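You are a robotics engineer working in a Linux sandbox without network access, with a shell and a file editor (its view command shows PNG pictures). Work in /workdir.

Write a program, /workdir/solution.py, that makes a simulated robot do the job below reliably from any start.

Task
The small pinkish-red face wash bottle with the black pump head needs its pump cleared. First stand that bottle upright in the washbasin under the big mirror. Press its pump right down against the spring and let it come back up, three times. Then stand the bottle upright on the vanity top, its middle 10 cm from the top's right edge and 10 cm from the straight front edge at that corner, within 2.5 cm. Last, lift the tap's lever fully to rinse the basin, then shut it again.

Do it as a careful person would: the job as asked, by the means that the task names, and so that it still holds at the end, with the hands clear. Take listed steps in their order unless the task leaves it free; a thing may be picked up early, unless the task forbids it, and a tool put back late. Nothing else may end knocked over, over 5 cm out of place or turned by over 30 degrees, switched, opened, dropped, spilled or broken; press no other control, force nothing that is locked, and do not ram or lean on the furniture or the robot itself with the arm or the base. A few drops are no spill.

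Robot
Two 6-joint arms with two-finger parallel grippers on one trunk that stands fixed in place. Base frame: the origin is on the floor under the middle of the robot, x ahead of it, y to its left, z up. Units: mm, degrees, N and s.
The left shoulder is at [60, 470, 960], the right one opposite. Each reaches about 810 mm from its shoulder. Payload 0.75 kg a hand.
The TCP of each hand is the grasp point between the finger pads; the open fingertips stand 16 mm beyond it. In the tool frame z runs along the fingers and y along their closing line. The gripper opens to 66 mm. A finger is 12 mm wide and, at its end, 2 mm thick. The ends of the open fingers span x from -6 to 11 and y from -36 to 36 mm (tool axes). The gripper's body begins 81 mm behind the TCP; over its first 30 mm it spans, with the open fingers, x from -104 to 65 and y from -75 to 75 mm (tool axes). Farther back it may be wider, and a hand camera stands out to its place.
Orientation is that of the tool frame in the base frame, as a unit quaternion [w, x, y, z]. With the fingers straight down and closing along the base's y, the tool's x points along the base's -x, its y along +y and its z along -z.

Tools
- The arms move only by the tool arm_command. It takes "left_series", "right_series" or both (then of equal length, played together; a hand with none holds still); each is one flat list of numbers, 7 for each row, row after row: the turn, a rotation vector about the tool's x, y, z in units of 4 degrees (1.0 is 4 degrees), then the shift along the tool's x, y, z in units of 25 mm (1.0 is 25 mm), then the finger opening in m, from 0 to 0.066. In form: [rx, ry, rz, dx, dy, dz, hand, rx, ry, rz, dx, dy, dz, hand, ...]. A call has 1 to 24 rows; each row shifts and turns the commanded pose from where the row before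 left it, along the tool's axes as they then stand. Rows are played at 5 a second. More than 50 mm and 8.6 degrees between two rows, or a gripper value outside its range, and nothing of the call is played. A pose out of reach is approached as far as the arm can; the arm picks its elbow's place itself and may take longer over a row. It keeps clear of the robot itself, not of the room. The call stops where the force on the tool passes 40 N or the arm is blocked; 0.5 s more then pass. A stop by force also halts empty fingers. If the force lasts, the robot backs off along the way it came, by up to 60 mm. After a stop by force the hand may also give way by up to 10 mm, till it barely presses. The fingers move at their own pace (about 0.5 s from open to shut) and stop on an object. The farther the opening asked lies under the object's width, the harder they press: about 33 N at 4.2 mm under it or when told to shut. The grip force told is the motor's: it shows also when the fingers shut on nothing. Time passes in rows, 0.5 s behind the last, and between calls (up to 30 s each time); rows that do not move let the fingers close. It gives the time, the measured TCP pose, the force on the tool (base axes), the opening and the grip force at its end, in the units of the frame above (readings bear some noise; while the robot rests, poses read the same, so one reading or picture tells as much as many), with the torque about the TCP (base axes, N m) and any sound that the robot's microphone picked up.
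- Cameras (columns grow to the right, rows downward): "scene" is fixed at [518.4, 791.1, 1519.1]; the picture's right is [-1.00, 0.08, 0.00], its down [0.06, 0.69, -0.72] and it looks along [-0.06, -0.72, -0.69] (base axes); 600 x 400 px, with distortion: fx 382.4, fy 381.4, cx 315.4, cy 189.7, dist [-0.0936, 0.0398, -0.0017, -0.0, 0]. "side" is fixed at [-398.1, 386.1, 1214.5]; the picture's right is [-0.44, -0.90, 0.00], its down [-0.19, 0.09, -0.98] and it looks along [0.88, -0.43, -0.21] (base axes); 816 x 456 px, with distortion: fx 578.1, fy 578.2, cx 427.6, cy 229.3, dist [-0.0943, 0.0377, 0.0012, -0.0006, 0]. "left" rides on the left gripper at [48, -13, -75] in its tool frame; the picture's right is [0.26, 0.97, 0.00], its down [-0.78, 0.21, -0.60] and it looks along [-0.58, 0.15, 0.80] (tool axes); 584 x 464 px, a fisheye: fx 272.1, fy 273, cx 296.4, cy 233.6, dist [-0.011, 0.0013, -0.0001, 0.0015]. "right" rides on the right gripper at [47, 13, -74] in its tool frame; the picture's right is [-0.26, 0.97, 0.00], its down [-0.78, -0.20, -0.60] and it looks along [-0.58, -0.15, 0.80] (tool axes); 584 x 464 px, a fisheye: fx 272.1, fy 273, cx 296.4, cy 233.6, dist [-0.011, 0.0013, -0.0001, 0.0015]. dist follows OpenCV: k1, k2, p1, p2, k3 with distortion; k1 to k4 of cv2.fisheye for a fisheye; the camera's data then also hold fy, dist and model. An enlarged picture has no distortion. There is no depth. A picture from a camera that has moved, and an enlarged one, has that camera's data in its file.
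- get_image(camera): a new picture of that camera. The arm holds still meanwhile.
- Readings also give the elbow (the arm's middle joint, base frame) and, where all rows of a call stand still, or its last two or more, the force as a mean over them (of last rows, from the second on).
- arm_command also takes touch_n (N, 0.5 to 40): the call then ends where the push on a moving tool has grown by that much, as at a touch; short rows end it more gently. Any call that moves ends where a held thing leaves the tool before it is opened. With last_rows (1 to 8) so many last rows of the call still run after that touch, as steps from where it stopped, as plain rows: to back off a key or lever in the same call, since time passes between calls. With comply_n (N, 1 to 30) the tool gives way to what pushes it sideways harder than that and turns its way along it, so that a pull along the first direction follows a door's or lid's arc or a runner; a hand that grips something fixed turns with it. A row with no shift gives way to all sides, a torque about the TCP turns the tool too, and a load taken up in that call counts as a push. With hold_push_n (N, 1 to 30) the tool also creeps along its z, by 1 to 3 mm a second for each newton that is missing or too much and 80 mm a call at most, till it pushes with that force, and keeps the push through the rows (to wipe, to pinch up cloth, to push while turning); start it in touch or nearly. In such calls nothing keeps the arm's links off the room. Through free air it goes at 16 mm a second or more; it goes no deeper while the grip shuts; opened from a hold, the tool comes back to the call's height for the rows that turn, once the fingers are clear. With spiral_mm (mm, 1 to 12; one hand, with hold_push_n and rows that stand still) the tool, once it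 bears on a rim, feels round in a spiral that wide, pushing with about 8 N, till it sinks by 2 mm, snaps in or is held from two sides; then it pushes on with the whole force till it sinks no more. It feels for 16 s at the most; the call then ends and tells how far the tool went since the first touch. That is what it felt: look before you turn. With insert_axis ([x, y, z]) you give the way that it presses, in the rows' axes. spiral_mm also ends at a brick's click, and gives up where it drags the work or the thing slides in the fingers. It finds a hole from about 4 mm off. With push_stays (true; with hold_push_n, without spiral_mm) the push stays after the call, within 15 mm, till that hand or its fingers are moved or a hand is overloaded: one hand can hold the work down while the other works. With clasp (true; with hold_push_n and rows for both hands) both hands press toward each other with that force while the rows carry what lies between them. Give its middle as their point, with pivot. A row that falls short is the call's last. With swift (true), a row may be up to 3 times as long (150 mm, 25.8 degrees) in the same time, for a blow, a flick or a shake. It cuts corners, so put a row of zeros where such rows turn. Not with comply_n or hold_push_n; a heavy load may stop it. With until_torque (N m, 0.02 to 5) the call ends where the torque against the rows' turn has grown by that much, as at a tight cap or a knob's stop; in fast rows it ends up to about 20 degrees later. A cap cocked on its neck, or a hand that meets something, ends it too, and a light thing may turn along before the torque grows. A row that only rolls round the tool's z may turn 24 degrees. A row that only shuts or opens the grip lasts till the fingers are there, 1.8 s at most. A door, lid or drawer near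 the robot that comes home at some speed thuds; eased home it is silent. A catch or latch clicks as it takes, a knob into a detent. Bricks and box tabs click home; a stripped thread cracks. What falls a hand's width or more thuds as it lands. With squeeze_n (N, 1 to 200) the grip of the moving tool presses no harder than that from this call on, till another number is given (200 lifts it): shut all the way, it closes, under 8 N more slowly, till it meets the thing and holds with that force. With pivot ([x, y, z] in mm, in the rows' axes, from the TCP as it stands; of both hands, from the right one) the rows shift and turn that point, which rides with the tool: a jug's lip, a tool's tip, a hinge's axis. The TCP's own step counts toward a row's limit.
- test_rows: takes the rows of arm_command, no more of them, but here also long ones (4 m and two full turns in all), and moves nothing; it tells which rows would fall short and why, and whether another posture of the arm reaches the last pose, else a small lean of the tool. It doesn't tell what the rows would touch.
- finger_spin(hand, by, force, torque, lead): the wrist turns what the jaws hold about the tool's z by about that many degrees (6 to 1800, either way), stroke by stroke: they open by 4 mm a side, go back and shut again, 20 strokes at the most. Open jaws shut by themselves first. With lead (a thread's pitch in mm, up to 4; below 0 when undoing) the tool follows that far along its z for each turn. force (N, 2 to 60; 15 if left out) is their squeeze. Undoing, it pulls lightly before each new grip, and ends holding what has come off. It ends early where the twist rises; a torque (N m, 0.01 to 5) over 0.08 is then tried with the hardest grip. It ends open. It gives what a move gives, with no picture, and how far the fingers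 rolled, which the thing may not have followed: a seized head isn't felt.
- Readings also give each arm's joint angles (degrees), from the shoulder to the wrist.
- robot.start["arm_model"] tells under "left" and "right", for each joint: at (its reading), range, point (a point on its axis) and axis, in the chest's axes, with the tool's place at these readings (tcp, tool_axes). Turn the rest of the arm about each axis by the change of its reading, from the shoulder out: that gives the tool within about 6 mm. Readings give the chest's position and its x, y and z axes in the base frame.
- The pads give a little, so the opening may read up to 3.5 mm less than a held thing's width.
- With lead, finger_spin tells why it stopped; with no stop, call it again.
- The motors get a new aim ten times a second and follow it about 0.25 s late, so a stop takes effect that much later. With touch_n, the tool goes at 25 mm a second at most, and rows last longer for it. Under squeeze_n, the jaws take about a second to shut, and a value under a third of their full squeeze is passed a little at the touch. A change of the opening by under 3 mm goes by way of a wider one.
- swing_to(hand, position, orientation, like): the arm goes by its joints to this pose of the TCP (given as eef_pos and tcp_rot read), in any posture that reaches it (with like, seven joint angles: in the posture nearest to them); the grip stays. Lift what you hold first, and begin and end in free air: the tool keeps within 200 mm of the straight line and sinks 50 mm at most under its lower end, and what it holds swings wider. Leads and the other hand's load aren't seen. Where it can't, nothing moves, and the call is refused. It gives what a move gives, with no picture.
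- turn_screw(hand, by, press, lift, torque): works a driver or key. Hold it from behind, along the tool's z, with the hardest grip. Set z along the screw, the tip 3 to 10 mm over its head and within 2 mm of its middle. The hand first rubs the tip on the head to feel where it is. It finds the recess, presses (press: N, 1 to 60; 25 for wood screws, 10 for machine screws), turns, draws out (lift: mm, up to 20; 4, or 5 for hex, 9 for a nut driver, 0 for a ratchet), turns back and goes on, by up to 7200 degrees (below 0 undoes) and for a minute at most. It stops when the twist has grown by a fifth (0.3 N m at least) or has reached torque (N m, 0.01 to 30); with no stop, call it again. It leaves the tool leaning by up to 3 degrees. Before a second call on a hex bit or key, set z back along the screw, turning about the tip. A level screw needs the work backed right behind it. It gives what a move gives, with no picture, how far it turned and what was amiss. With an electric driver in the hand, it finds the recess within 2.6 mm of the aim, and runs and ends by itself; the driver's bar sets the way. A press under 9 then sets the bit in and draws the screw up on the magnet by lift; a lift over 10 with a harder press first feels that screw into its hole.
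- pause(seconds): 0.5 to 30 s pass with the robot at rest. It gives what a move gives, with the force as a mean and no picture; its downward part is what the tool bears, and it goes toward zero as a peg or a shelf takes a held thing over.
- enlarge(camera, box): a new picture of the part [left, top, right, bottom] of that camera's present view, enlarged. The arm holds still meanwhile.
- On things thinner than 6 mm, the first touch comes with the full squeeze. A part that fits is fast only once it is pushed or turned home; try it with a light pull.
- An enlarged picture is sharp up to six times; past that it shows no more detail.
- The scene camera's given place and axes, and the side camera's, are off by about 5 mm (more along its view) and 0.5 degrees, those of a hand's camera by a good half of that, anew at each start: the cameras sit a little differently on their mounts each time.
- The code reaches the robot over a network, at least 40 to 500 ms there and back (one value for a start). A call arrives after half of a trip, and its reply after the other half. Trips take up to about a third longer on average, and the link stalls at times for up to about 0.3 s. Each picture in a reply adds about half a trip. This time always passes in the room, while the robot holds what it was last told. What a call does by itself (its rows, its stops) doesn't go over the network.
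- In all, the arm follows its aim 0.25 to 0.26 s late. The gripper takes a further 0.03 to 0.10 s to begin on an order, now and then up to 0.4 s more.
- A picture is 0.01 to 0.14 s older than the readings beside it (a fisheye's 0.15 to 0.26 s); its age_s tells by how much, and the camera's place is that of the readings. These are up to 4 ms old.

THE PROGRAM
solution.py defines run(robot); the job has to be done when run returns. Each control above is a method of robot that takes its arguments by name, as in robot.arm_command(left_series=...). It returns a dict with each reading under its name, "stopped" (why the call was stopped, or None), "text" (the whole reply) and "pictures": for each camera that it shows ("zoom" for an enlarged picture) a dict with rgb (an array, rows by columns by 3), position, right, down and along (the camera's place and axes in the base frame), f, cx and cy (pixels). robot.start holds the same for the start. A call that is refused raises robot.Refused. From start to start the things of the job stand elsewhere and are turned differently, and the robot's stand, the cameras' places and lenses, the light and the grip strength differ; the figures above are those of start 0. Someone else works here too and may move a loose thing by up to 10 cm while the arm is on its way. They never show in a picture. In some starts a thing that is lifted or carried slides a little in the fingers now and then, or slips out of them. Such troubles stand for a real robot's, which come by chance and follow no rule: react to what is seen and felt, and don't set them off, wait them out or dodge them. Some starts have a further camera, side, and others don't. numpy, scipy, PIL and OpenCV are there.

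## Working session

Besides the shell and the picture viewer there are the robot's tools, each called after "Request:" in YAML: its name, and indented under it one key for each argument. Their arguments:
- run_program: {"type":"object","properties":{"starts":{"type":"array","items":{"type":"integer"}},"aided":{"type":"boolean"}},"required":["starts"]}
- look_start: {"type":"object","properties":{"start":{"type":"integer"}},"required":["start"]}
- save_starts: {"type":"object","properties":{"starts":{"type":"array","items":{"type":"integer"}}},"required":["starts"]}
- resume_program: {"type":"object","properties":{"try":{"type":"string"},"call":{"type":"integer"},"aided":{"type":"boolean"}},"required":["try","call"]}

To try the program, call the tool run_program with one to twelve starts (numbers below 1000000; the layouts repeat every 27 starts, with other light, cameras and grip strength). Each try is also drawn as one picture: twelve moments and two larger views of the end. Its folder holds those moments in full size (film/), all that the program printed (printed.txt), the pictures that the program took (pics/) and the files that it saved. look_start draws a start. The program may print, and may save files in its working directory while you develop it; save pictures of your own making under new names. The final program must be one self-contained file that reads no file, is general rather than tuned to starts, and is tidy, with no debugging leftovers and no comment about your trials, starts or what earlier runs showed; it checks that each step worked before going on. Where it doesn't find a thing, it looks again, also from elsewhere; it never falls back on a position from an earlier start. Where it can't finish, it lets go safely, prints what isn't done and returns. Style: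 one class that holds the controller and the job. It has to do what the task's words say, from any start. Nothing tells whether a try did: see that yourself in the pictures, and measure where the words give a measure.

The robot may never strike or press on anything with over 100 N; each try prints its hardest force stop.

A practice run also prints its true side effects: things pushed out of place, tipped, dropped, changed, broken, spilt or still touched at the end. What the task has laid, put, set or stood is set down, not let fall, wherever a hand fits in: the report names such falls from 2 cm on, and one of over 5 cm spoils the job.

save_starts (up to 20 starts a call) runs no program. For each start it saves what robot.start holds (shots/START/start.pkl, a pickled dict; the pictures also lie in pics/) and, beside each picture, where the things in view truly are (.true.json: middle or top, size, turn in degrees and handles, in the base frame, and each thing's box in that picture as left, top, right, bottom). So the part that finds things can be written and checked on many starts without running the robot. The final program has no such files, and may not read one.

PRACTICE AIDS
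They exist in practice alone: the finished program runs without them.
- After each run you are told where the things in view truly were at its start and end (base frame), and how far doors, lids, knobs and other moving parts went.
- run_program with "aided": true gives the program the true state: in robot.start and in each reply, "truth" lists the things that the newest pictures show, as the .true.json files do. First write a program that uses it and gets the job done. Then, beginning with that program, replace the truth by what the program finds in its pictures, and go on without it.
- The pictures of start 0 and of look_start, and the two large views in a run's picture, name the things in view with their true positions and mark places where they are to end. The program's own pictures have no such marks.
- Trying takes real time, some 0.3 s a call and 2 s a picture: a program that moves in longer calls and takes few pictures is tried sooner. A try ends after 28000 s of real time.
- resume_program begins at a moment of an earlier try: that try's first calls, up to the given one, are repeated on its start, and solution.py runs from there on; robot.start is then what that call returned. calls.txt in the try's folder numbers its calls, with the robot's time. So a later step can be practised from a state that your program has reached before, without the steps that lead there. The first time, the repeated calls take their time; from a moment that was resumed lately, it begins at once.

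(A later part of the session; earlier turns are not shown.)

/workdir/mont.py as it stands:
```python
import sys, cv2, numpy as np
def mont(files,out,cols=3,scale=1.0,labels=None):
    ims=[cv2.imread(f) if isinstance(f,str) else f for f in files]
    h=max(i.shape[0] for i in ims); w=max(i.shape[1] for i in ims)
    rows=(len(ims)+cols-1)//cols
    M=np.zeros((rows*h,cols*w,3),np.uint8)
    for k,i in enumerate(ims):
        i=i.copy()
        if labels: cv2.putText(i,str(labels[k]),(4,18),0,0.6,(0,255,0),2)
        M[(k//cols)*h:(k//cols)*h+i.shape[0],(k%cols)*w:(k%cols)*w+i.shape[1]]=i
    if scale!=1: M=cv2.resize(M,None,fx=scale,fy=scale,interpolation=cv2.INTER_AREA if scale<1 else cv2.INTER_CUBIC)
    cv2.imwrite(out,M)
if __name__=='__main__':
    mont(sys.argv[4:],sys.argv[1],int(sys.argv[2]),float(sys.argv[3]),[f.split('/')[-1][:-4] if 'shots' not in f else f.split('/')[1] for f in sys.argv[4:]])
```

View /workdir/v/a.png

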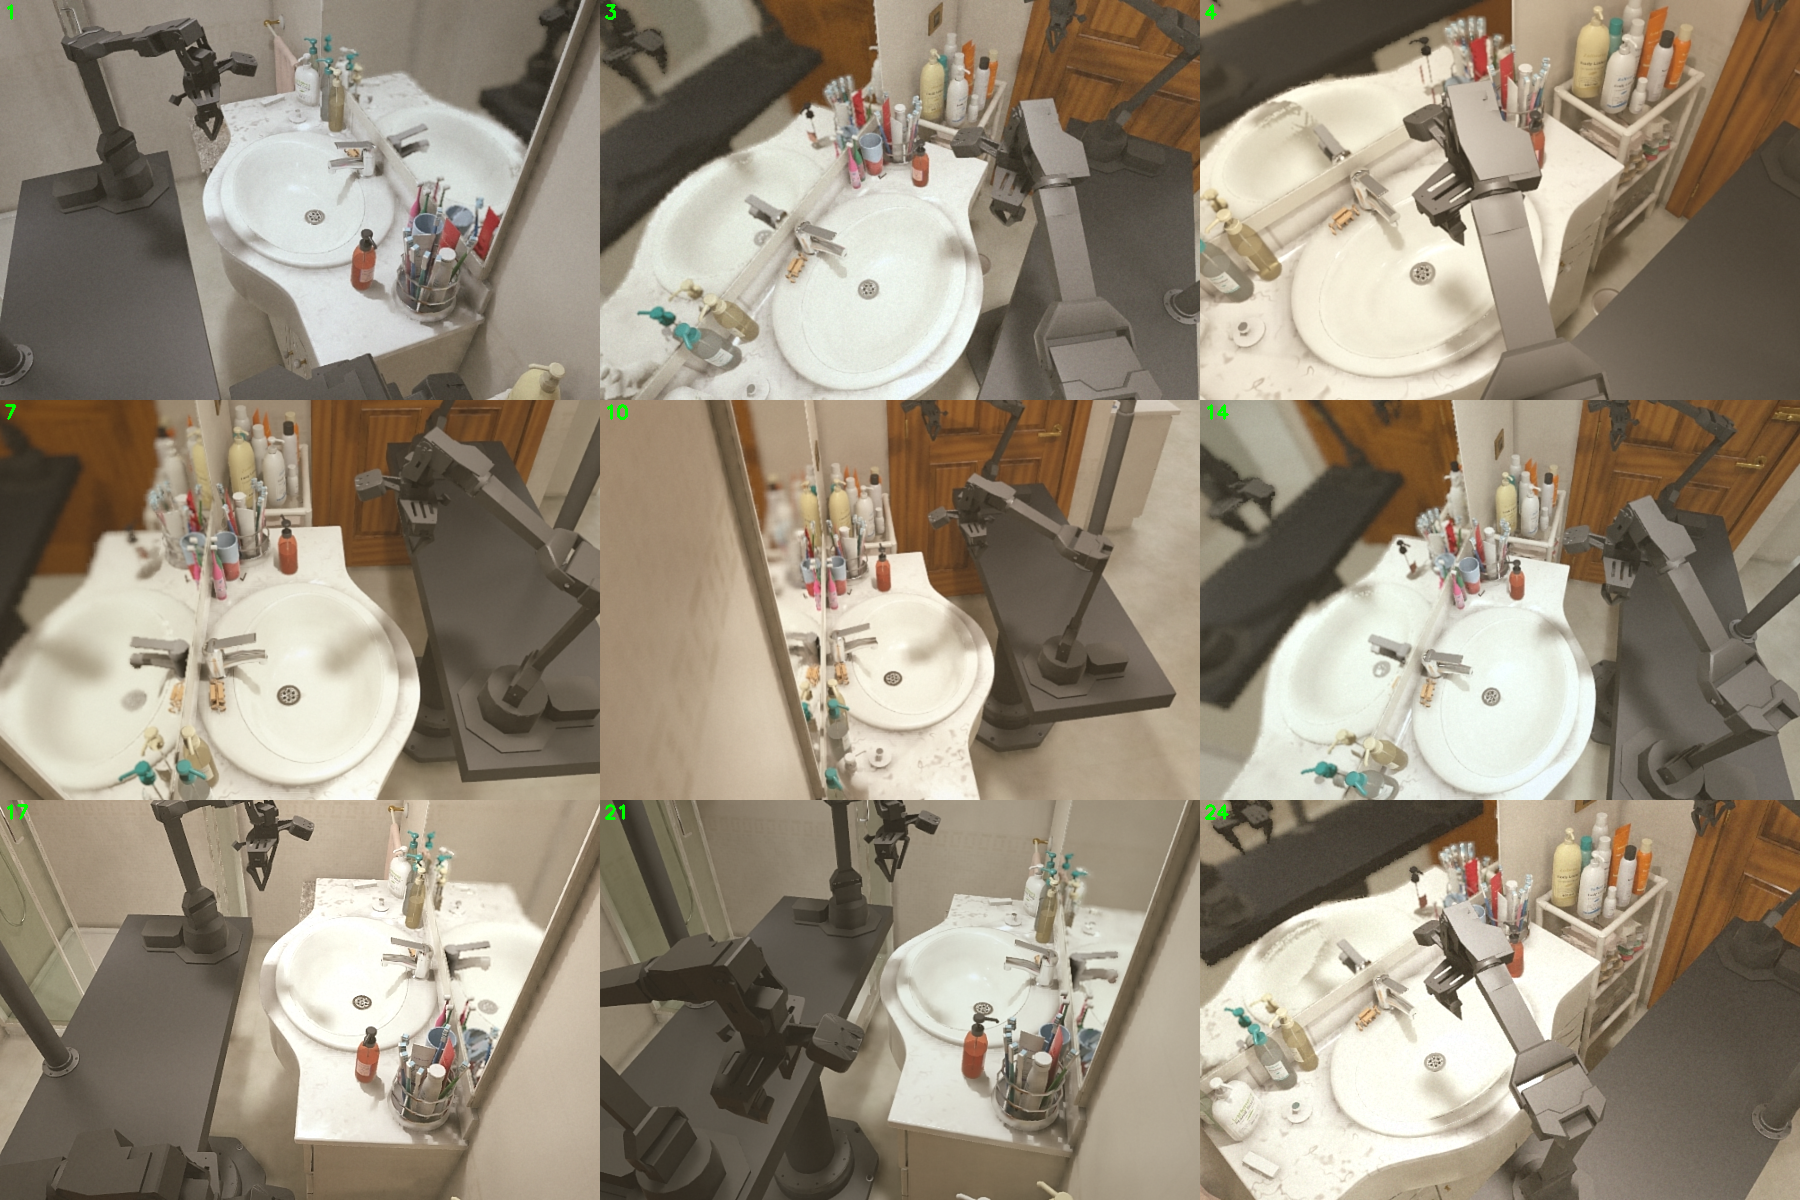

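View /workdir/v/b.png

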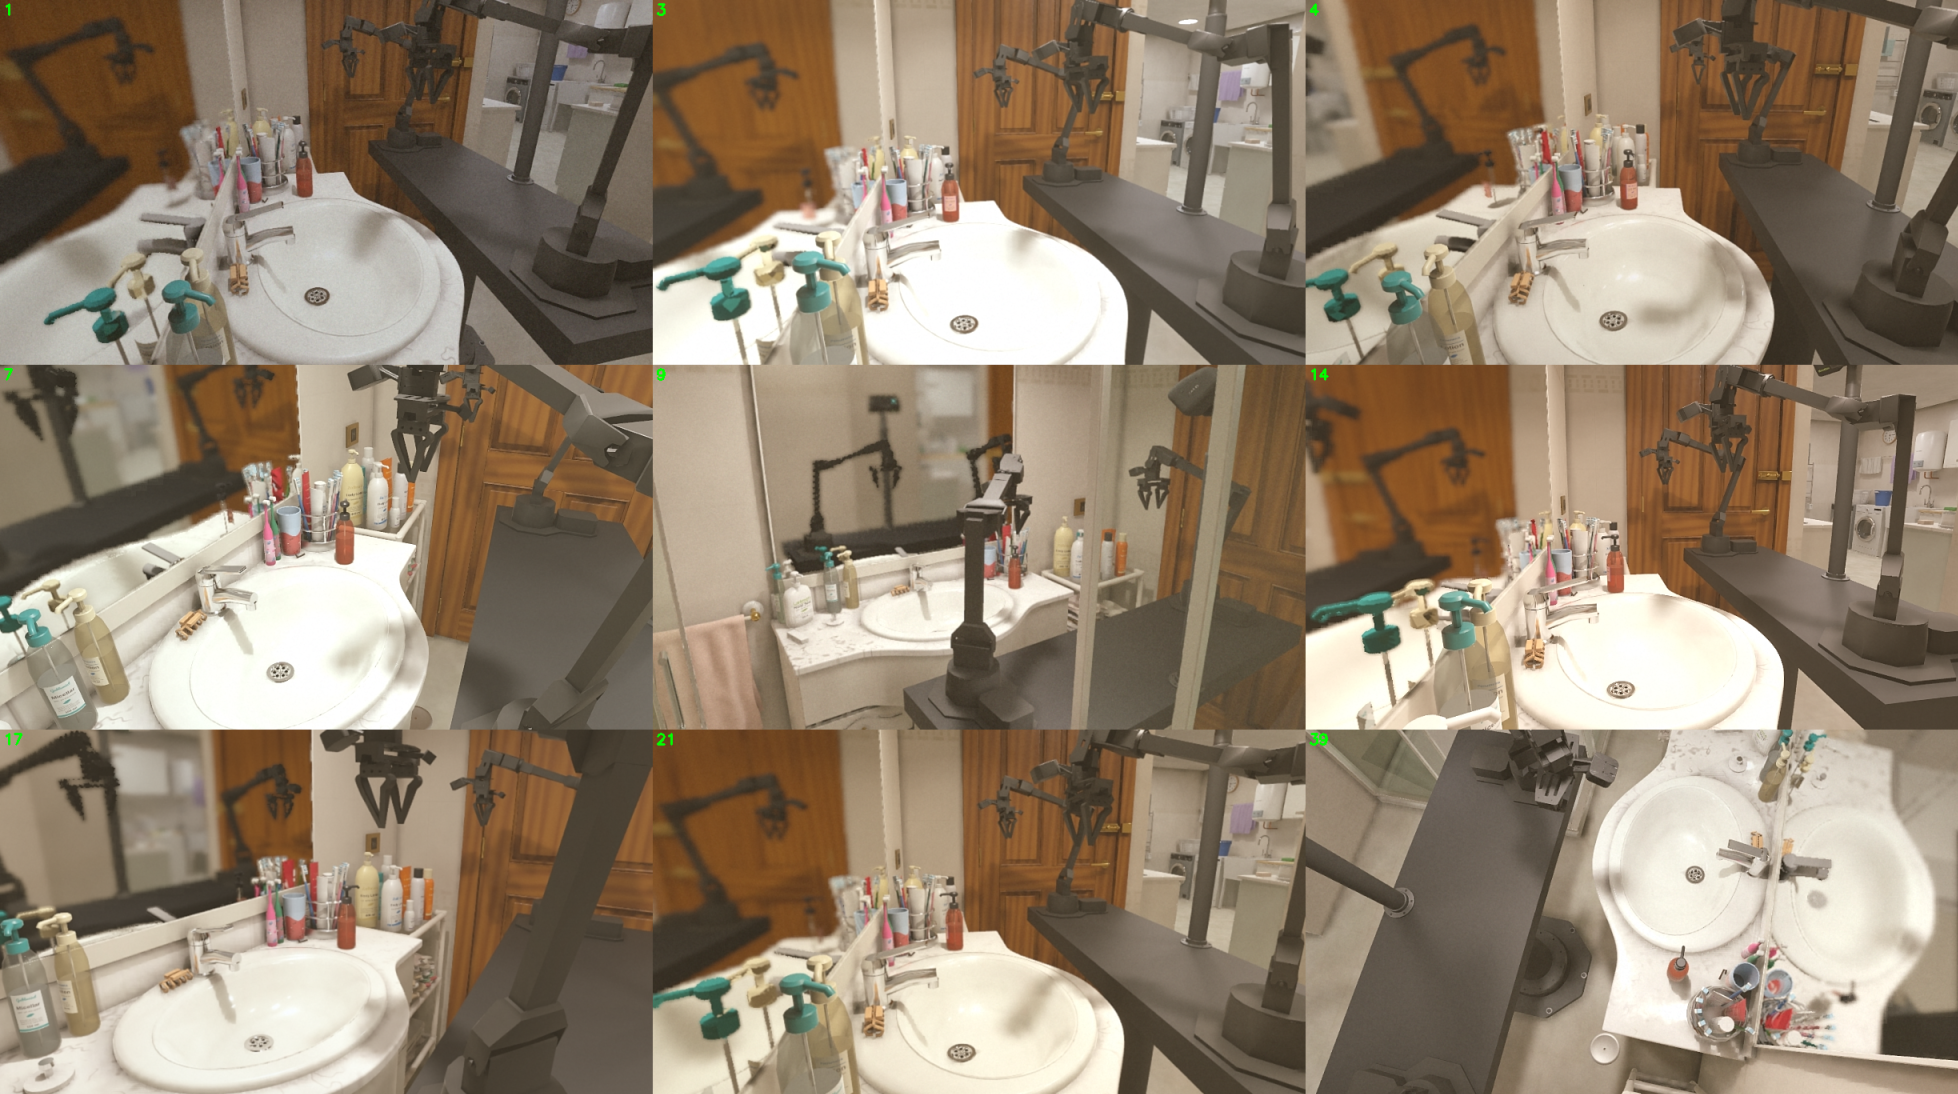

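```bash
cd /workdir; mkdir -p exp; cat > exp/base.py <<'E'
import numpy as np, pickle, cv2
from scipy.spatial.transform import Rotation as Rot
np.set_printoptions(precision=1, suppress=True, linewidth=200)
def quatR(q): return Rot.from_quat([q[1],q[2],q[3],q[0]]).as_matrix()
def toolR(az, pitch, roll=0):
    a,p=np.radians([az,pitch])
    z=np.array([np.cos(a)*np.cos(p),np.sin(a)*np.cos(p),-np.sin(p)])
    y=np.array([-np.sin(a),np.cos(a),0]); x=np.cross(y,z)
    return np.c_[x,y,z]@Rot.from_euler('z',roll,degrees=True).as_matrix()
class X:
    def __init__(s,robot):
        s.r=robot; s.last=robot.start; s.log=[('start',robot.start)]; s.gap=0.066
        s.p,s.R=s.pose()
    def pose(s,d=None):
        d=d or s.last
        return np.array(d['left_eef_pos']),quatR(d['left_tcp_rot'])
    def rec(s,tag,d):
        s.log.append((tag,d))
        if 'left_eef_pos' in d:
            s.last=d
            p,R=s.pose()
            print(tag,'t',d.get('time'),'p',p,'err',p-s.p,'rerr',np.degrees(Rot.from_matrix(R@s.R.T).as_rotvec()),'F',d.get('left_force'),'M',d.get('left_moment'),'gap',d.get('left_finger_gap'),d.get('left_grip_force'),'q',d.get('left_joint angles'),'stop',d.get('stopped'),list(d.get('pictures',{})))
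        return d
    def rows(s,p,R,step=30,turn=7,n=None):
        rv=Rot.from_matrix(s.R.T@R).as_rotvec()
        n=n or int(max(1,np.ceil(np.linalg.norm(p-s.p)/step),np.ceil(np.degrees(np.linalg.norm(rv))/turn)))
        out=[];Rc=s.R.copy()
        for i in range(n):
            out.append(list(np.degrees(rv)/n/4)+list(Rc.T@(p-s.p)/n/25)+[s.gap])
            Rc=Rc@Rot.from_rotvec(rv/n).as_matrix()
        return out
    def go(s,p=None,R=None,tag='go',step=30,turn=7,still=0,n=None,**k):
        p=s.p if p is None else np.array(p,float); R=s.R if R is None else R
        rows=s.rows(p,R,step,turn,n)+[[0]*6+[s.gap]]*still
        s.p,s.R=p,R
        while rows:
            d=s.rec(tag,s.r.arm_command(left_series=[float(v) for r in rows[:24] for v in r],**k)); rows=rows[24:]
            if d['stopped']: print(d['text']); break
        return d
    def grip(s,g,**k):
        s.gap=g
        return s.go(tag='grip',**k)
    def pic(s,cam='left',tag='pic'):
        d=s.r.get_image(camera=cam); s.log.append((tag,d)); return d
    def zoom(s,cam,box,tag='zoom'):
        d=s.r.enlarge(camera=cam,box=[int(b) for b in box]); s.log.append((tag,d)); return d
    def save(s):
        pickle.dump([(t,dict(d)) for t,d in s.log],open('log.pkl','wb'))
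def truth(d,name):
    t=d['truth']
    if isinstance(t,dict): t=t.get('things',t)
    for x in t:
        if x['name']==name: return x
def project(c,P):
    P=np.atleast_2d(P)-c['position']
    x,y,z=P@c['right'],P@c['down'],P@c['along']
    k=c.get('dist'); m=c.get('model')
    if m=='fisheye':
        r=np.hypot(x,y)+1e-12; t=np.arctan2(r,z); td=t*(1+k[0]*t**2+k[1]*t**4+k[2]*t**6+k[3]*t**8)
        u,v=td*x/r,td*y/r
    else:
        u,v=x/z,y/z
        if k is not None:
            r2=u*u+v*v; g=1+k[0]*r2+k[1]*r2**2+k[4]*r2**3
            u,v=u*g+2*k[2]*u*v+k[3]*(r2+2*u*u), v*g+k[2]*(r2+2*v*v)+2*k[3]*u*v
    return np.c_[c['f']*u+c['cx'],c.get('fy',c['f'])*v+c['cy']]
E
cat > exp/e1.py <<'E'
def run(robot):
    x=X(robot)
    print(robot.start.keys()); print(str(robot.start['truth'])[:600])
    try:
        sc=robot.start['pictures']['scene']
        for P,h in (([530,38,915],50),([670,348,920],60),([500,345,730],70)):
            u,v=project(sc,P)[0]
            d=x.zoom('scene',[u-h*1.2,v-h*.8,u+h*1.2,v+h*.8])
        print(d['text'],d.keys(),{k:v for k,v in d['pictures']['zoom'].items() if k!='rgb'})
        sc=robot.start['pictures']['side']
        for P,h in (([530,38,915],70),([670,348,920],60)):
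            u,v=project(sc,P)[0]
            d=x.zoom('side',[u-h*1.2,v-h*.8,u+h*1.2,v+h*.8])
        d=x.go(tag='zero'); print(d['text'])
        x.go(tag='zero'); x.go(tag='zero')
        x.go([400,330,1100],toolR(-10,80),still=2); x.pic()
        x.go(tag='zero'); x.go(tag='zero')
        x.go([480,345,1000],toolR(0,60),still=2); x.pic()
        x.go([540,345,980],toolR(0,40),still=2); x.pic()
        x.go([450,140,1080],toolR(-45,60),still=2); x.pic()
        x.go([440,120,990],toolR(-45,35),still=2); d=x.pic(); print(d['text'],d.keys())
        x.go([400,40,1060],toolR(-52,45),still=2); x.pic()
        x.pic('scene')
    finally: x.save()
E
cat exp/base.py exp/e1.py > solution.py
```

```text
(no output)
```

Request:
run_program:
  starts: [0]
  aided: true

```text
start 0: the program ran to its end; ended at 26 s after 23 calls; force stops 0; side effects: none; picture: runs/003_start0/film.png
truly, at the start (base frame, mm): face wash bottle middle [530.0, 38.0, 898.0], turned 95.0 degrees; washbasin top [488.0, 345.0, 722.0], turned -90.0 degrees; face wash bottle pump middle [537.0, 39.0, 992.0], slid to -0.0 (shut 0.0, open 13.0); vanity right top top [500.0, -50.0, 830.0], turned -90.0 degrees; washbasin tap lever middle [677.0, 348.0, 937.0], turned to -0.0 degrees (shut 0.0, open 28.0); deodorant can cap middle [524.0, -498.0, 961.0], turned -80.0 degrees; sun spray bottle cap middle [518.0, -588.0, 946.0], turned -90.0 degrees; lotion bottle pump middle [567.0, -376.0, 993.0], slid to -0.0 (shut 0.0, open 13.0); deodorant can cap middle [518.0, -412.0, 856.0], turned -90.0 degrees; deodorant can middle [524.0, -498.0, 863.0], turned -80.0 degrees; hairspray can cap middle [622.0, -500.0, 951.0], turned -90.0 degrees; sun spray bottle middle [518.0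, -588.0, 856.0], turned -90.0 degrees; lotion bottle pump middle [666.0, -368.0, 1033.0], slid to -0.0 (shut 0.0, open 13.0); dry shampoo can cap middle [678.0, -555.0, 991.0], turned -90.0 degrees; lotion bottle middle [574.0, -378.0, 866.0], turned -105.0 degrees; deodorant can middle [518.0, -412.0, 811.0], turned -90.0 degrees
truly, at the end (base frame, mm): face wash bottle middle [530.0, 38.0, 898.0], turned 95.0 degrees; washbasin top [488.0, 345.0, 722.0], turned -90.0 degrees; face wash bottle pump middle [537.0, 39.0, 992.0], slid to -0.0 (shut 0.0, open 13.0); vanity right top top [500.0, -50.0, 830.0], turned -90.0 degrees; washbasin tap lever middle [677.0, 348.0, 937.0], turned to -0.0 degrees (shut 0.0, open 28.0); toothbrush middle [606.0, -41.0, 938.0], turned 153.0 degrees; toothbrush middle [601.0, -57.0, 938.0], turned 175.0 degrees; toothbrush middle [602.0, -74.0, 938.0], turned -165.0 degrees; toothbrush middle [610.0, -91.0, 938.0], turned -141.0 degrees; toothpaste tube middle [636.0, -33.0, 920.0], turned -15.0 degrees; toothbrush middle [623.0, -103.0, 938.0], turned -122.0 degrees; mouth rinse bottle flip lid middle [654.0, -91.0, 1000.0], turned to -0.0 degrees (shut 0.0, open 150.0); deodorant can cap middle [524.0, -498.0, 961.0], turned -80.0 degrees; toothbrush middle [672.0, -22.0, 938.0], turned 60.0 degrees; mouth rinse bottle middle [654.0, -91.0, 917.0], turned -90.0 degrees; sun spray bottle cap middle [518.0, -588.0, 946.0], turned -90.0 degrees
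truly, parts that move: face wash bottle pump slides from 0 (shut) to 13 (open) mm: -0 at the start, -0 to -0 on the way, -0 at the end; washbasin tap lever turns from 0 (shut) to 28 (open) degrees: -0 at the start, -0 to -0 on the way, -0 at the end; lotion bottle pump slides from 0 (shut) to 13 (open) mm: -0 at the start, -0 to -0 on the way, -0 at the end; hair claw jaw turns from 0 (shut) to 50 (open) degrees: -0 at the start, -0 to -0 on the way, -0 at the end; hand lotion bottle pump slides from 0 (shut) to 13 (open) mm: -0 at the start, -0 to -0 on the way, -0 at the end; micellar water bottle pump slides from 0 (shut) to 13 (open) mm: -0 at the start, -0 to -0 on the way, -0 at the end; mouth rinse bottle flip lid turns from 0 (shut) to 150 (open) degrees: -0 at the start, -0 to -0 on the way, -0 at the end
0.5, 0.0, 72.2, 0.1, 109.0, 48.9]
left_elbow: [96.8, 427.1, 1260.9]
right_eef_pos: [300.6, -469.9, 1158.0]
right_tcp_rot: [-0.003, 0.001, 1.0, 0.001]
right_force: [0.2, -0.7, -1.9]
right_mean force: [-0.78, -0.54, -1.5]
right_moment: [0.01, -0.24, 0.01]
right_finger_gap: 65.9
right_grip_force: 0.1
right_joint angles: [0.0, -19.2, 0.0, 90.7, 0.1, 109.0, 0.1]
right_elbow: [18.0, -470.0, 1263.0]
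left joints allow a turn about the tool's z of: [220.0, -120.0]
chest position: [0.1, -0.0, 960.1]
chest axes: [[1.0, 0.0, 0.0], [0.0, 1.0, 0.0], [0.0, 0.0, 1.0]]
zero t 4.9 p [ 282.4  213.9 1155. ] err [0.  0.  0.2] rerr [0.  0.1 0. ] F [-3.0, 2.7, -2.9] M [-0.2, -0.2, 0.01] gap 65.9 0.0 q [49.0, -0.5, 0.0, 72.2, 0.1, 109.0, 48.9] stop None []
zero t 6.0 p [ 282.4  213.9 1155. ] err [0.  0.  0.2] rerr [0.  0.1 0. ] F [-2.0, 1.2, -1.9] M [-0.16, -0.14, 0.02] gap 65.9 0.1 q [49.0, -0.5, 0.0, 72.2, 0.1, 109.0, 48.9] stop None []
go t 8.5 p [ 400.3  327.9 1096.4] err [ 0.3 -2.1 -3.6] rerr [-0.1  0.8  0.2] F [11.0, -6.3, 9.0] M [0.22, 0.25, 0.07] gap 65.9 0.1 q [23.8, -3.9, 0.0, 88.1, -2.1, 86.7, 14.0] stop None []
zero t 10.2 p [ 400.2  328.1 1096.1] err [ 0.2 -1.9 -3.9] rerr [-0.1  0.8  0.2] F [10.3, -5.4, 7.9] M [0.22, 0.26, 0.04] gap 65.9 0.1 q [23.8, -4.0, 0.0, 88.2, -2.1, 86.7, 14.0] stop None []
zero t 11.3 p [ 400.1  328.2 1096. ] err [ 0.1 -1.8 -4. ] rerr [-0.1  0.8  0.2] F [9.0, -5.3, 5.6] M [0.2, 0.2, 0.03] gap 65.9 0.1 q [23.8, -4.0, 0.0, 88.3, -2.1, 86.7, 14.0] stop None []
go t 13.6 p [ 479.1  342.6 1005.2] err [-0.9 -2.4  5.2] rerr [-0.7 -0.  -0.3] F [1.6, -2.1, 7.8] M [-0.02, 0.39, 0.08] gap 65.9 0.1 q [21.3, -1.0, 0.0, 107.0, -13.5, 46.2, 28.1] stop None []
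go t 16.0 p [539.8 345.3 985.6] err [-0.2  0.3  5.6] rerr [-0.6 -0.3  0.5] F [2.3, -1.0, 6.2] M [0.08, 0.21, 0.26] gap 65.9 0.1 q [20.9, 4.8, 0.0, 113.3, -50.6, 20.9, 63.2] stop None []
go t 19.7 p [ 449.4  143.2 1081. ] err [-0.6  3.2  1. ] rerr [0.1 0.4 0.3] F [-14.2, 11.9, -9.2] M [-0.11, -0.26, 0.06] gap 65.9 0.0 q [38.8, 9.9, 0.0, 78.4, 3.5, 62.3, -6.6] stop None []
go t 22.3 p [440.3 120.  985. ] err [ 0.3  0.  -5. ] rerr [0.2 0.5 0.2] F [9.7, -5.7, 0.8] M [0.07, 0.33, -0.09] gap 65.9 0.0 q [41.5, 6.8, 0.0, 113.2, 26.9, 6.4, -28.6] stop None []
taken dict_keys(['stopped', 'text', 'taken', 'truth', 'pictures'])
go t 25.0 p [ 399.5   43.1 1059.1] err [-0.5  3.1 -0.9] rerr [0.2 0.2 0.2] F [-11.2, 13.5, -6.7] M [-0.18, -0.31, -0.01] gap 65.9 0.1 q [51.4, 9.4, 0.0, 89.2, 0.7, 36.6, -0.9] stop None []
```

```bash
cd /workdir; ls runs/003_start0 runs/003_start0/pics | head -60; head -c 2500 runs/003_start0/printed.txt; cat runs/003_start0/calls.txt | cut -c1-150 | head; python3 mont.py v/a.png 3 0.8 runs/003_start0/pics/*zoom*.png;  python3 mont.py v/b.png 3 1 $(ls runs/003_start0/pics/*left.png | tail -6)
```

```text
runs/003_start0:
calls.txt
film
film.png
log.pkl
pics
printed.txt
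solution.py

runs/003_start0/pics:
000_left.json
000_left.png
000_right.json
000_right.png
000_scene.json
000_scene.png
000_side.json
000_side.png
001_zoom.json
001_zoom.png
002_zoom.json
002_zoom.png
003_zoom.json
003_zoom.png
004_zoom.json
004_zoom.png
005_zoom.json
005_zoom.png
011_left.json
011_left.png
016_left.json
016_left.png
018_left.json
018_left.png
021_left.json
021_left.png
024_left.json
024_left.png
026_left.json
026_left.png
027_scene.json
027_scene.png
dict_keys(['stopped', 'text', 'time', 'left_eef_pos', 'left_tcp_rot', 'left_force', 'left_moment', 'left_finger_gap', 'left_grip_force', 'left_joint angles', 'left_elbow', 'right_eef_pos', 'right_tcp_rot', 'right_force', 'right_moment', 'right_finger_gap', 'right_grip_force', 'right_joint angles', 'right_elbow', 'chest position', 'chest axes', 'truth', 'pictures', 'arm_model'])
[{'name': 'face wash bottle', 'centre': [530.0, 38.0, 898.0], 'size': [50.0, 50.0, 137.0], 'yaw': 95.0, 'tilt': 0, 'foot_top_z': [830.0, 967.0]}, {'name': 'washbasin', 'top': [488.0, 345.0, 722.0], 'size': [182.0, 134.0], 'yaw': -90.0}, {'name': 'face wash bottle pump', 'centre': [537.0, 39.0, 992.0], 'handles': [[530.0, 38.0, 998.0]], 'moves': 'slides', 'axis': [0.0, 0.0, -1.0], 'now': -0.0, 'shut_open': [0.0, 13.0]}, {'name': 'vanity right top', 'top': [500.0, -50.0, 830.0], 'size': [200.0, 220.0], 'yaw': -90.0}, {'name': 'washbasin tap lever', 'centre': [677.0, 348.0, 937.0], 'handles': [[6
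3.40 times; it has an f, cx and cy of its own dict_keys(['stopped', 'text', '3.40 times; it has an f, cx and cy of its own', 'truth', 'pictures']) {'position': array([ 518.4,  791.1, 1519.1]), 'right': array([-1. ,  0.1,  0. ]), 'down': array([ 0.1,  0.7, -0.7]), 'along': array([-0.1, -0.7, -0.7]), 'f': 1300.0, 'cx': 329.3, 'cy': -189.0, 'age_s': 0.105}
zero t 3.9 p [ 282.4  213.9 1155. ] err [0.  0.  0.2] rerr [0.  0.1 0. ] F [-1.9, 1.7, -2.5] M [-0.21, -0.18, 0.01] gap 65.9 0.1 q [49.0, -0.5, 0.0, 72.2, 0.1, 109.0, 48.9] stop None []
time: 3.9
left_eef_pos: [282.4, 213.9, 1155.0]
left_tcp_rot: [-0.004, 0.001, 1.0, 0.004]
left_force: [-1.9, 1.7, -2.5]
left_mean force: [-2.12, 2.38, -3.54]
left_moment: [-0.21, -0.18, 0.01]
left_finger_gap: 65.9
left_grip_force: 0.1
left_joint angles: [49.0, -0.5, 0.0, 72.2, 0.1, 109.0, 48.9]
left_elbow: [96.8, 427.1, 1260.9]
right_eef_pos: [300.6, -469.9, 1158.0]
right_tcp_rot: [-0.003, 0.001, 1.0, 0.001]
right_force: [0.2, -0.7, -1.9]
right_mean force: [-0.78, -0.54, -1.5]
right_moment: [0.01, -0.24, 0.01]
right_finger_gap: 65.9
right_grip_force: 0.1
right_joint angles: [0.0, -19.2, 0.0, 90.7, 0.1, 109.0, 0.1]
right_elbow: [18.0, -470.0, 1263.0]
left joints allow a turn about the tool's z of: [220.0, -120.0]
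chest position: [0.1, -0.0, 960.1]
chest axes: [[1.0, 0.0, 0.0], [0.0, 1.0, 0.0], [0.0, 0.0, 1.0]]
zero t 4.9 p [ 282.4  213.9 1155. ] err [0.  0.  0.2] rerr [0.  0.1 0. ] F [-3.0, 2.7, -2.9] M [-0.2, -0.2, 0.01] gap 65.9 0.0 q [49.0, -0.5, 0.0, 72.2, 0.11 0.2 s enlarge
2 0.8 s enlarge
3 1.4 s enlarge
4 2.0 s enlarge
5 2.5 s enlarge
6 3.9 s arm_command
7 4.9 s arm_command
8 6.0 s arm_command
9 8.5 s arm_command
10 8.9 s get_image
```

View /workdir/v/a.png

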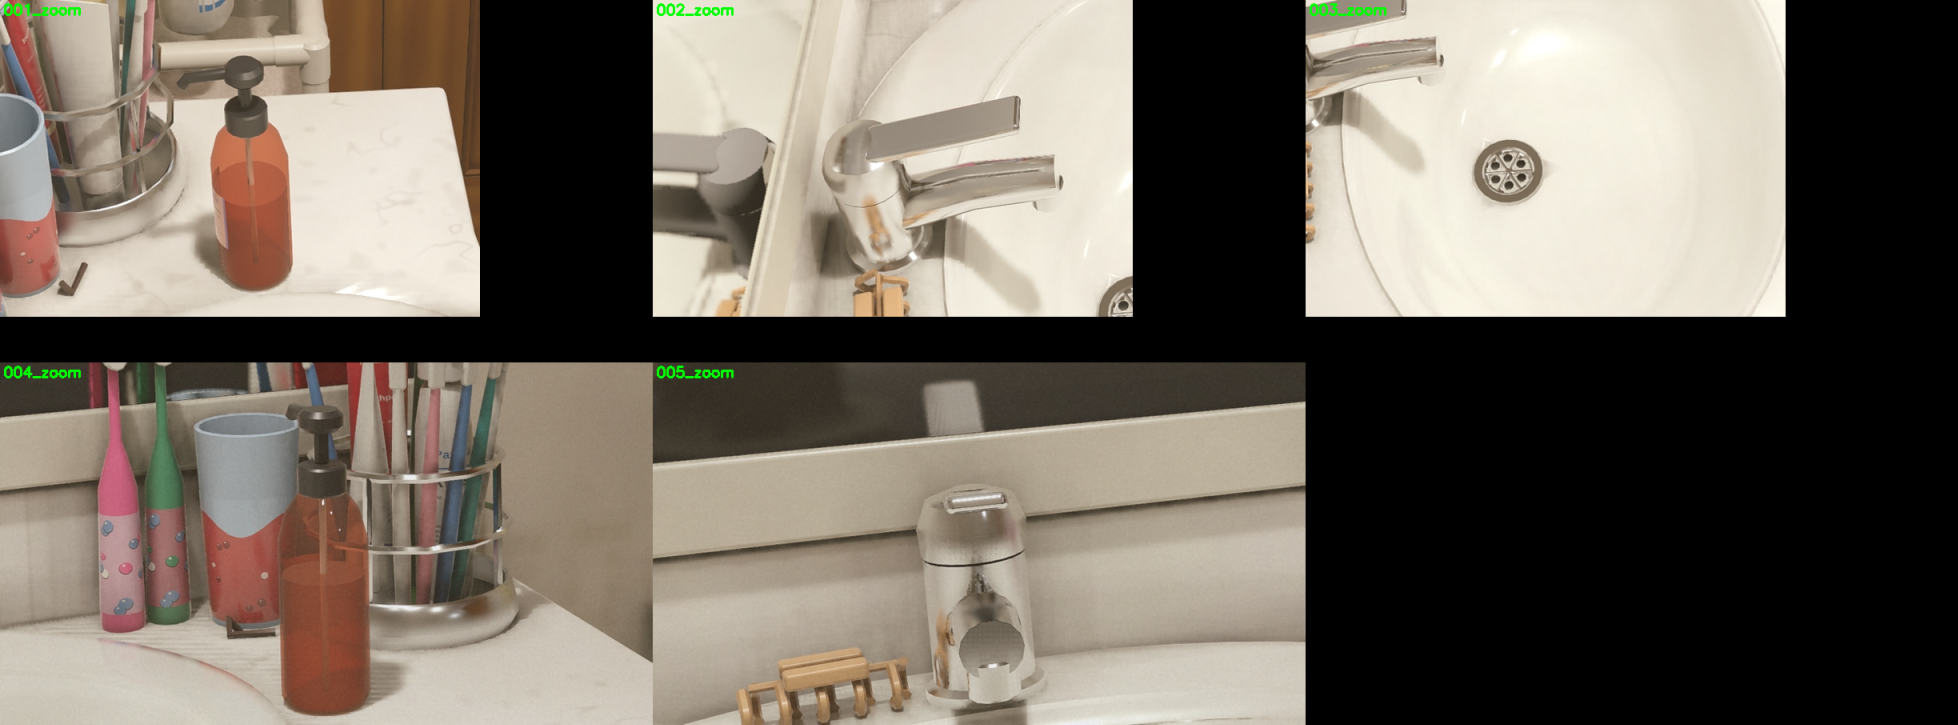

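View /workdir/v/b.png

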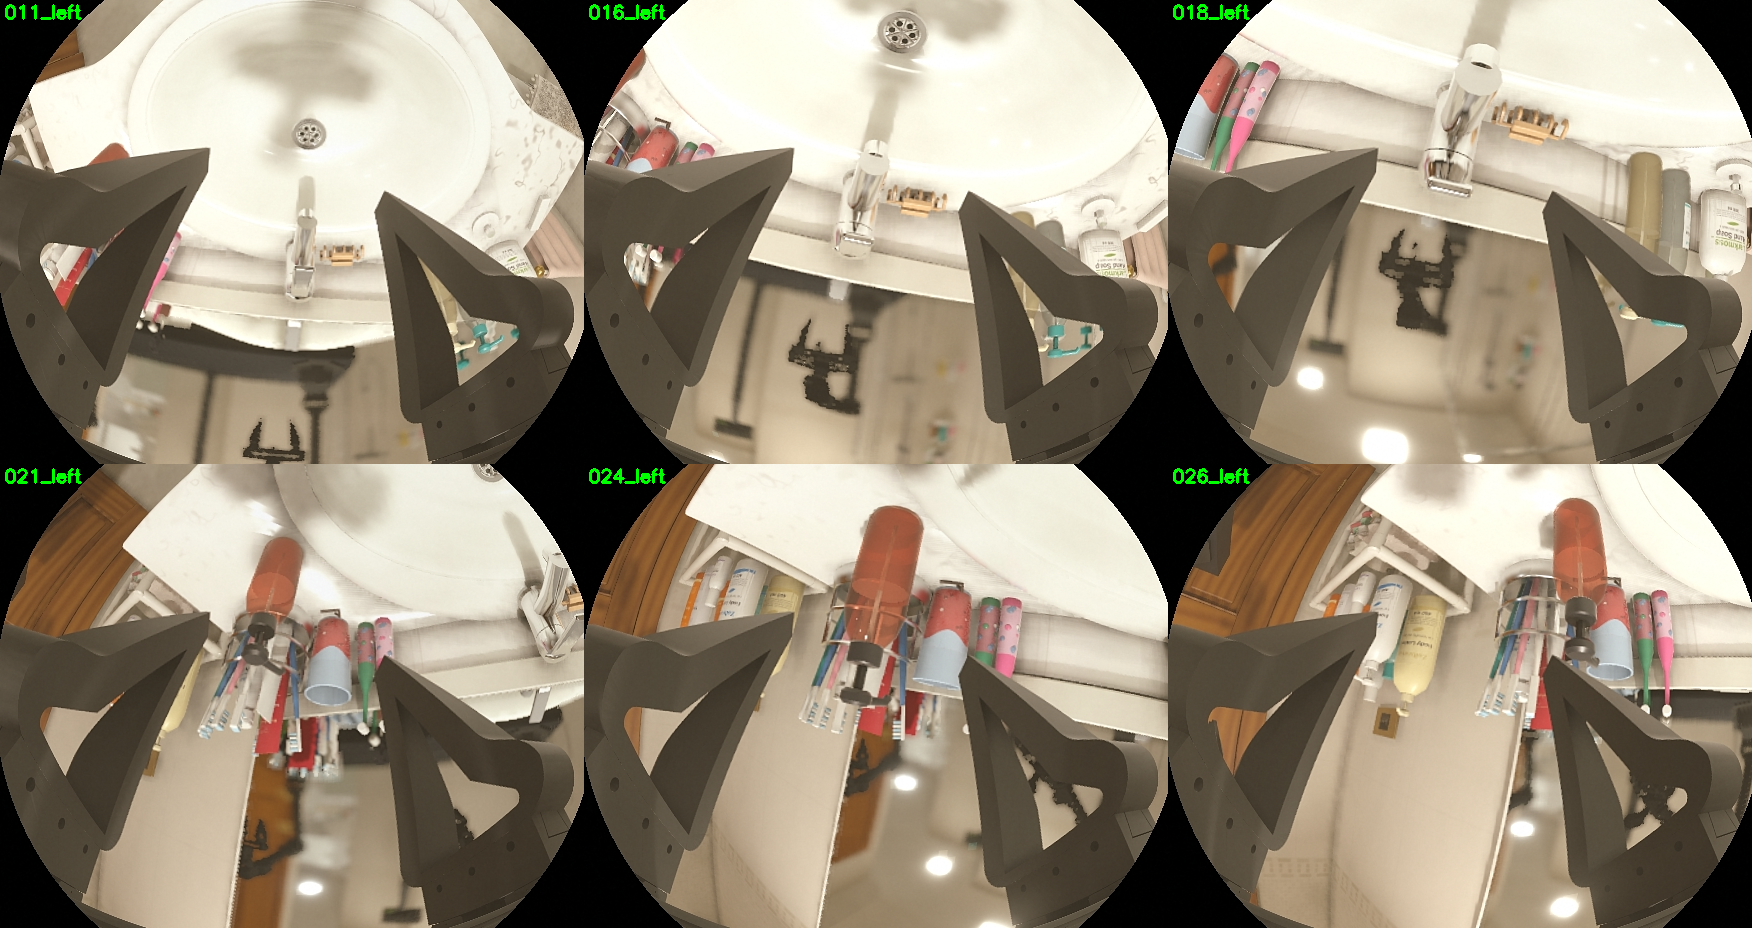

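```bash
cd /workdir; cat > an1.py <<'E'
import sys; sys.path.insert(0,'exp')
from base import *
import json
for s in range(0,12):
    d=pickle.load(open(f'shots/{s}/start.pkl','rb'))
    for cam in ('left','right','scene'):
        c=d['pictures'][cam]; o=[]
        for t in json.load(open(f'shots/{s}/pics/000_{cam}.true.json'))['things']:
            if 'box' in t and ('cap' in t['name'] or 'pump' in t['name'] or 'lever' in t['name']):
                b=t['box']; u=project(c,t['centre'])[0]
                o.append(f"{t['name'][-10:]}@{u.round().astype(int)}:{(np.array([b[0]+b[2],b[1]+b[3]])/2-u).round().astype(int)}")
        print(s,cam,' '.join(o[:4]))
L=pickle.load(open('runs/003_start0/log.pkl','rb'))
ims=[]
for tag,d in L:
    if tag=='pic' and 'left' in d['pictures']:
        c=d['pictures']['left']; im=c['rgb'][:,:,::-1].copy()
        for P in ([530,38,998],[530,38,830],[612,348,960],[372,-160,830],[488,345,722],[704,348,922]):
            u=project(c,P)[0]; cv2.drawMarker(im,tuple(int(round(a)) for a in u),(0,200,0),0,10,1)
        ims.append(im)
from mont import mont
mont(ims,'v/a.png',3)
E
python3 an1.py
```

```text
0 left  tap lever@[310 335]:[4 2]
0 right ottle pump@[594 221]:[ 5 10] nt can cap@[318 276]:[ 9 -1] bottle cap@[258 276]:[10 -2] ottle pump@[408 294]:[5 0]
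0 scene ottle pump@[282 131]:[-1  5]  tap lever@[213 254]:[13  3] nt can cap@[284  49]:[0 2] bottle cap@[286  42]:[0 2]
1 left ottle pump@[ 88 263]:[  3 -10]  tap lever@[283 333]:[  3 -21] nt can cap@[  0 179]:[ -1 -17]
1 right nt can cap@[285 281]:[-1 11] ottle pump@[375 301]:[0 3] bottle cap@[229 281]:[-2 13] nt can cap@[335 224]:[-3  8]
1 scene ottle pump@[370 236]:[-1  3]  tap lever@[365 148]:[-9  1] ottle pump@[494 407]:[ 3 -4] ottle pump@[552 368]:[-5  4]
2 left  tap lever@[271 326]:[ 5 10] nt can cap@[ -6 172]:[ 4 13]
2 right ottle pump@[587 220]:[ 10 -30] nt can cap@[318 275]:[15 -4] bottle cap@[258 276]:[15  1] ottle pump@[408 294]:[ 14 -14]
2 scene ottle pump@[287 123]:[0 4]  tap lever@[212 251]:[11  3] nt can cap@[285  51]:[-2  2] bottle cap@[286  45]:[-2  2]
3 left  tap lever@[295 340]:[7 8]
3 right ottle pump@[340 309]:[-4 -2] nt can cap@[252 287]:[-5  4] nt can cap@[306 231]:[-6  2] bottle cap@[202 286]:[4 6]
3 scene ottle pump@[315 145]:[4 1]  tap lever@[205 232]:[11 -1] ottle pump@[357  69]:[6 1] nt can cap@[379  63]:[5 0]
4 left  tap lever@[252 318]:[-5 -6]
4 right ottle pump@[587 221]:[  4 -33] nt can cap@[319 275]:[13 -6] bottle cap@[259 276]:[13  0] ottle pump@[409 294]:[ 13 -15]
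4 scene ottle pump@[336 116]:[-1  4]  tap lever@[166 178]:[3 5] nt can cap@[469  38]:[-2  1] bottle cap@[487  32]:[-1  1]
5 left  tap lever@[279 344]:[11  0]
5 right nt can cap@[294 303]:[14 -2] ottle pump@[376 321]:[14 -5] bottle cap@[241 301]:[15 -1] nt can cap@[339 247]:[15 -1]
5 scene ottle pump@[290 126]:[5 0]  tap lever@[213 265]:[12  0] nt can cap@[293  23]:[3 0] ottle pump@[278  35]:[5 1]
6 left  tap lever@[270 326]:[-13  -4]
6 right nt can cap@[319 276]:[-4 -4] bottle cap@[259 276]:[-4  0] ottle pump@[409 294]:[ -5 -11] nt can cap@[364 219]:[-7 -5]
6 scene ottle pump@[314 167]:[2 3]  tap lever@[210 243]:[8 3] nt can cap@[380  73]:[1 0] bottle cap@[389  64]:[2 0]
7 left  tap lever@[270 316]:[  7 -17] nt can cap@[  0 168]:[ 2 -3]
7 right nt can cap@[317 275]:[-22   7] bottle cap@[257 276]:[-23   9] ottle pump@[407 293]:[-22   0] nt can cap@[362 218]:[-25   6]
7 scene ottle pump@[283 125]:[ 2 -3]  tap lever@[217 250]:[13 -3] nt can cap@[287  32]:[ 2 -4] bottle cap@[289  22]:[ 2 -4]
8 left  tap lever@[310 334]:[-3 11] ottle pump@[-13 234]:[  6 -22] nt can cap@[ 11 179]:[ 11 -14] ay can cap@[-18 231]:[ 11 -23]
8 right nt can cap@[318 275]:[ -1 -14] bottle cap@[258 276]:[ -3 -12] ottle pump@[407 294]:[ -2 -19] nt can cap@[363 218]:[ -3 -15]
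8 scene ottle pump@[303 167]:[-1  4]  tap lever@[217 252]:[7 2] nt can cap@[351  72]:[0 2] bottle cap@[358  62]:[-1  2]
9 left ottle pump@[104 284]:[-23 -15]  tap lever@[289 342]:[-22 -10]
9 right nt can cap@[294 303]:[-1  3] ottle pump@[376 321]:[ 0 -3] bottle cap@[241 302]:[-1  5] nt can cap@[340 247]:[-2  1]
9 scene ottle pump@[302 119]:[-7  0]  tap lever@[209 233]:[6 1] nt can cap@[330  48]:[-3 -3] ottle pump@[313  53]:[-1 -1]
10 left ottle pump@[ 85 250]:[-6  6]  tap lever@[278 324]:[-7  5] nt can cap@[ -4 168]:[0 1]
10 right nt can cap@[318 275]:[-3  0] bottle cap@[258 276]:[-5 -3] ottle pump@[408 293]:[-7  0] nt can cap@[363 218]:[-2  2]
10 scene ottle pump@[284 146]:[-2  4]  tap lever@[243 233]:[5 2] nt can cap@[277  77]:[-2  2] bottle cap@[277  70]:[-2  0]
11 left ottle pump@[ 85 247]:[15  9]  tap lever@[284 322]:[14  5] ottle pump@[-31 217]:[23  5] nt can cap@[ -4 165]:[17  8]
11 right nt can cap@[319 275]:[-3  2] bottle cap@[259 276]:[-5  3] ottle pump@[408 294]:[-4 -3] nt can cap@[364 218]:[-4  1]
11 scene ottle pump@[314 163]:[ 1 -1]  tap lever@[206 243]:[7 2] nt can cap@[385  71]:[ 2 -3] bottle cap@[395  61]:[ 1 -2]
```

View /workdir/v/a.png

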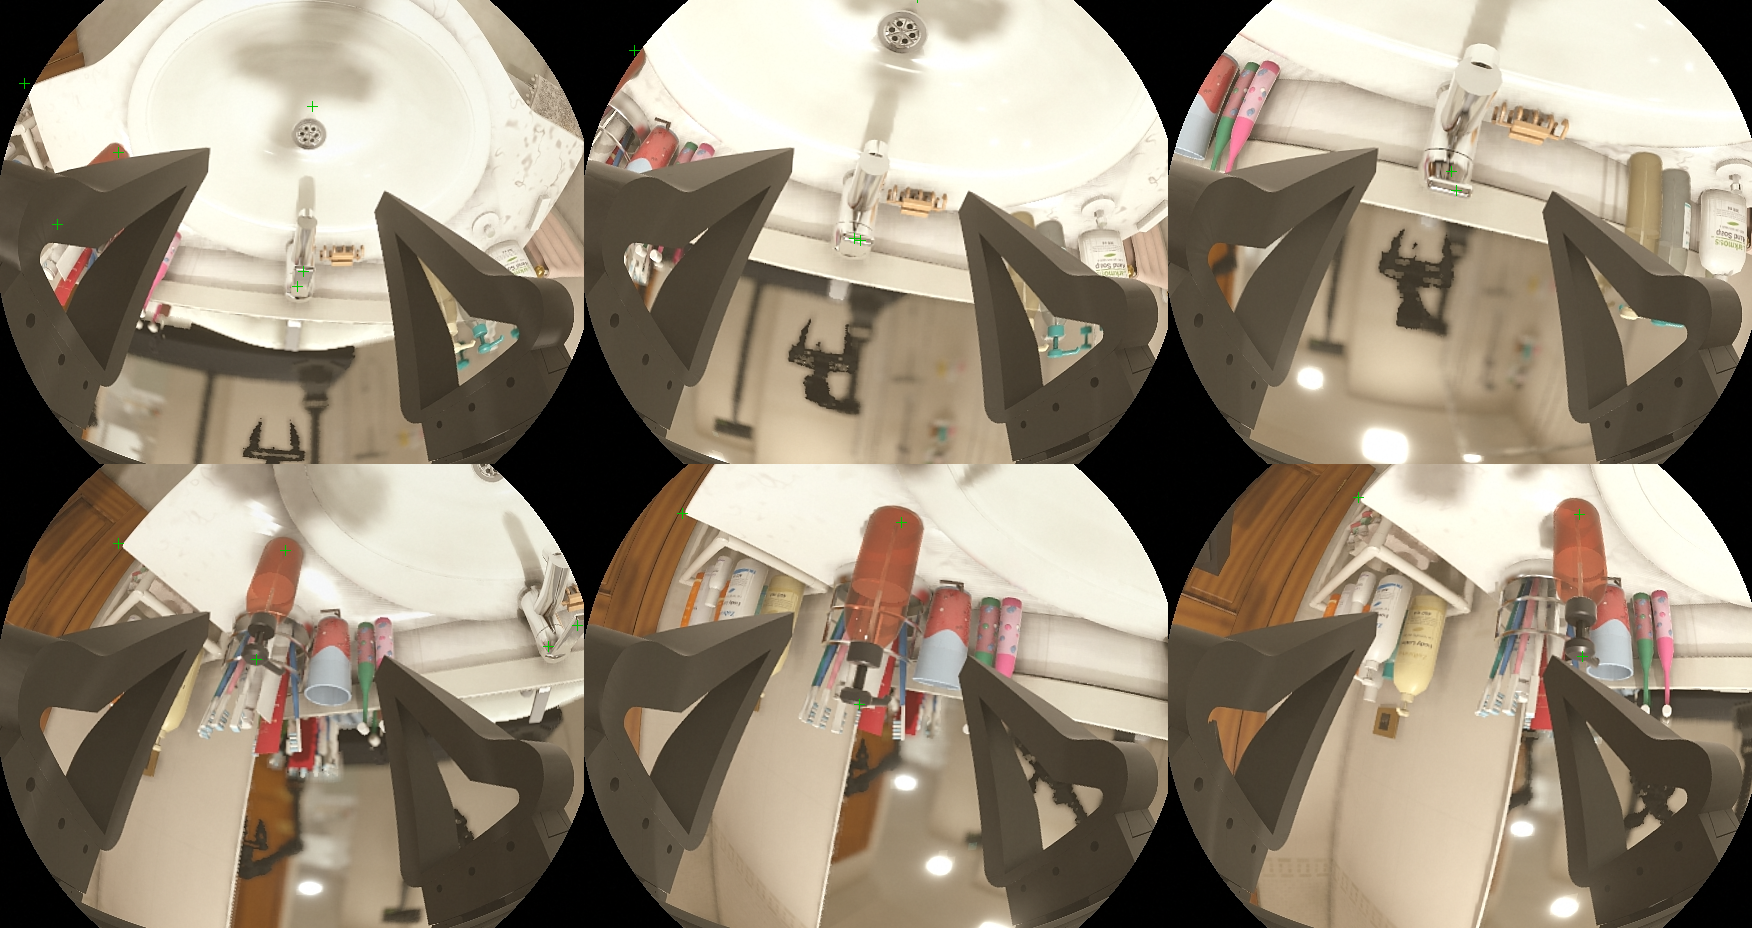

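```bash
cd /workdir; cat > exp/e2.py <<'E'
def run(robot):
    x=X(robot)
    W=np.array(truth(robot.start,'washbasin')['top']); o=W-[488,345,722]
    try:
        for p,az,pi in [([380,330,1100],-10,85),([440,400,1050],-30,70),([460,345,980],-50,50),([500,345,930],-55,35),([480,345,1020],0,75),([540,345,990],0,45),([560,345,980],0,25),([500,250,1050],10,55),
                        ([450,250,1050],-35,70),([430,170,1060],-45,60),([450,150,970],-50,45),([440,120,1000],-30,35),([400,100,960],-60,40),([380,60,1080],-55,50),([430,-10,1050],-55,30),([330,100,1080],-40,65),([380,330,1100],-10,85)]:
            x.go(np.array(p)+o,toolR(az,pi),still=1); x.pic()
    finally: x.save()
E
sed -i "s/^            print(tag,'t'/            if not getattr(s,'quiet',0): print(tag,'t'/" exp/base.py; sed -i 's/    x=X(robot)/    x=X(robot); x.quiet=1/' exp/e2.py; cat exp/base.py exp/e2.py > solution.py
```

```text
(no output)
```

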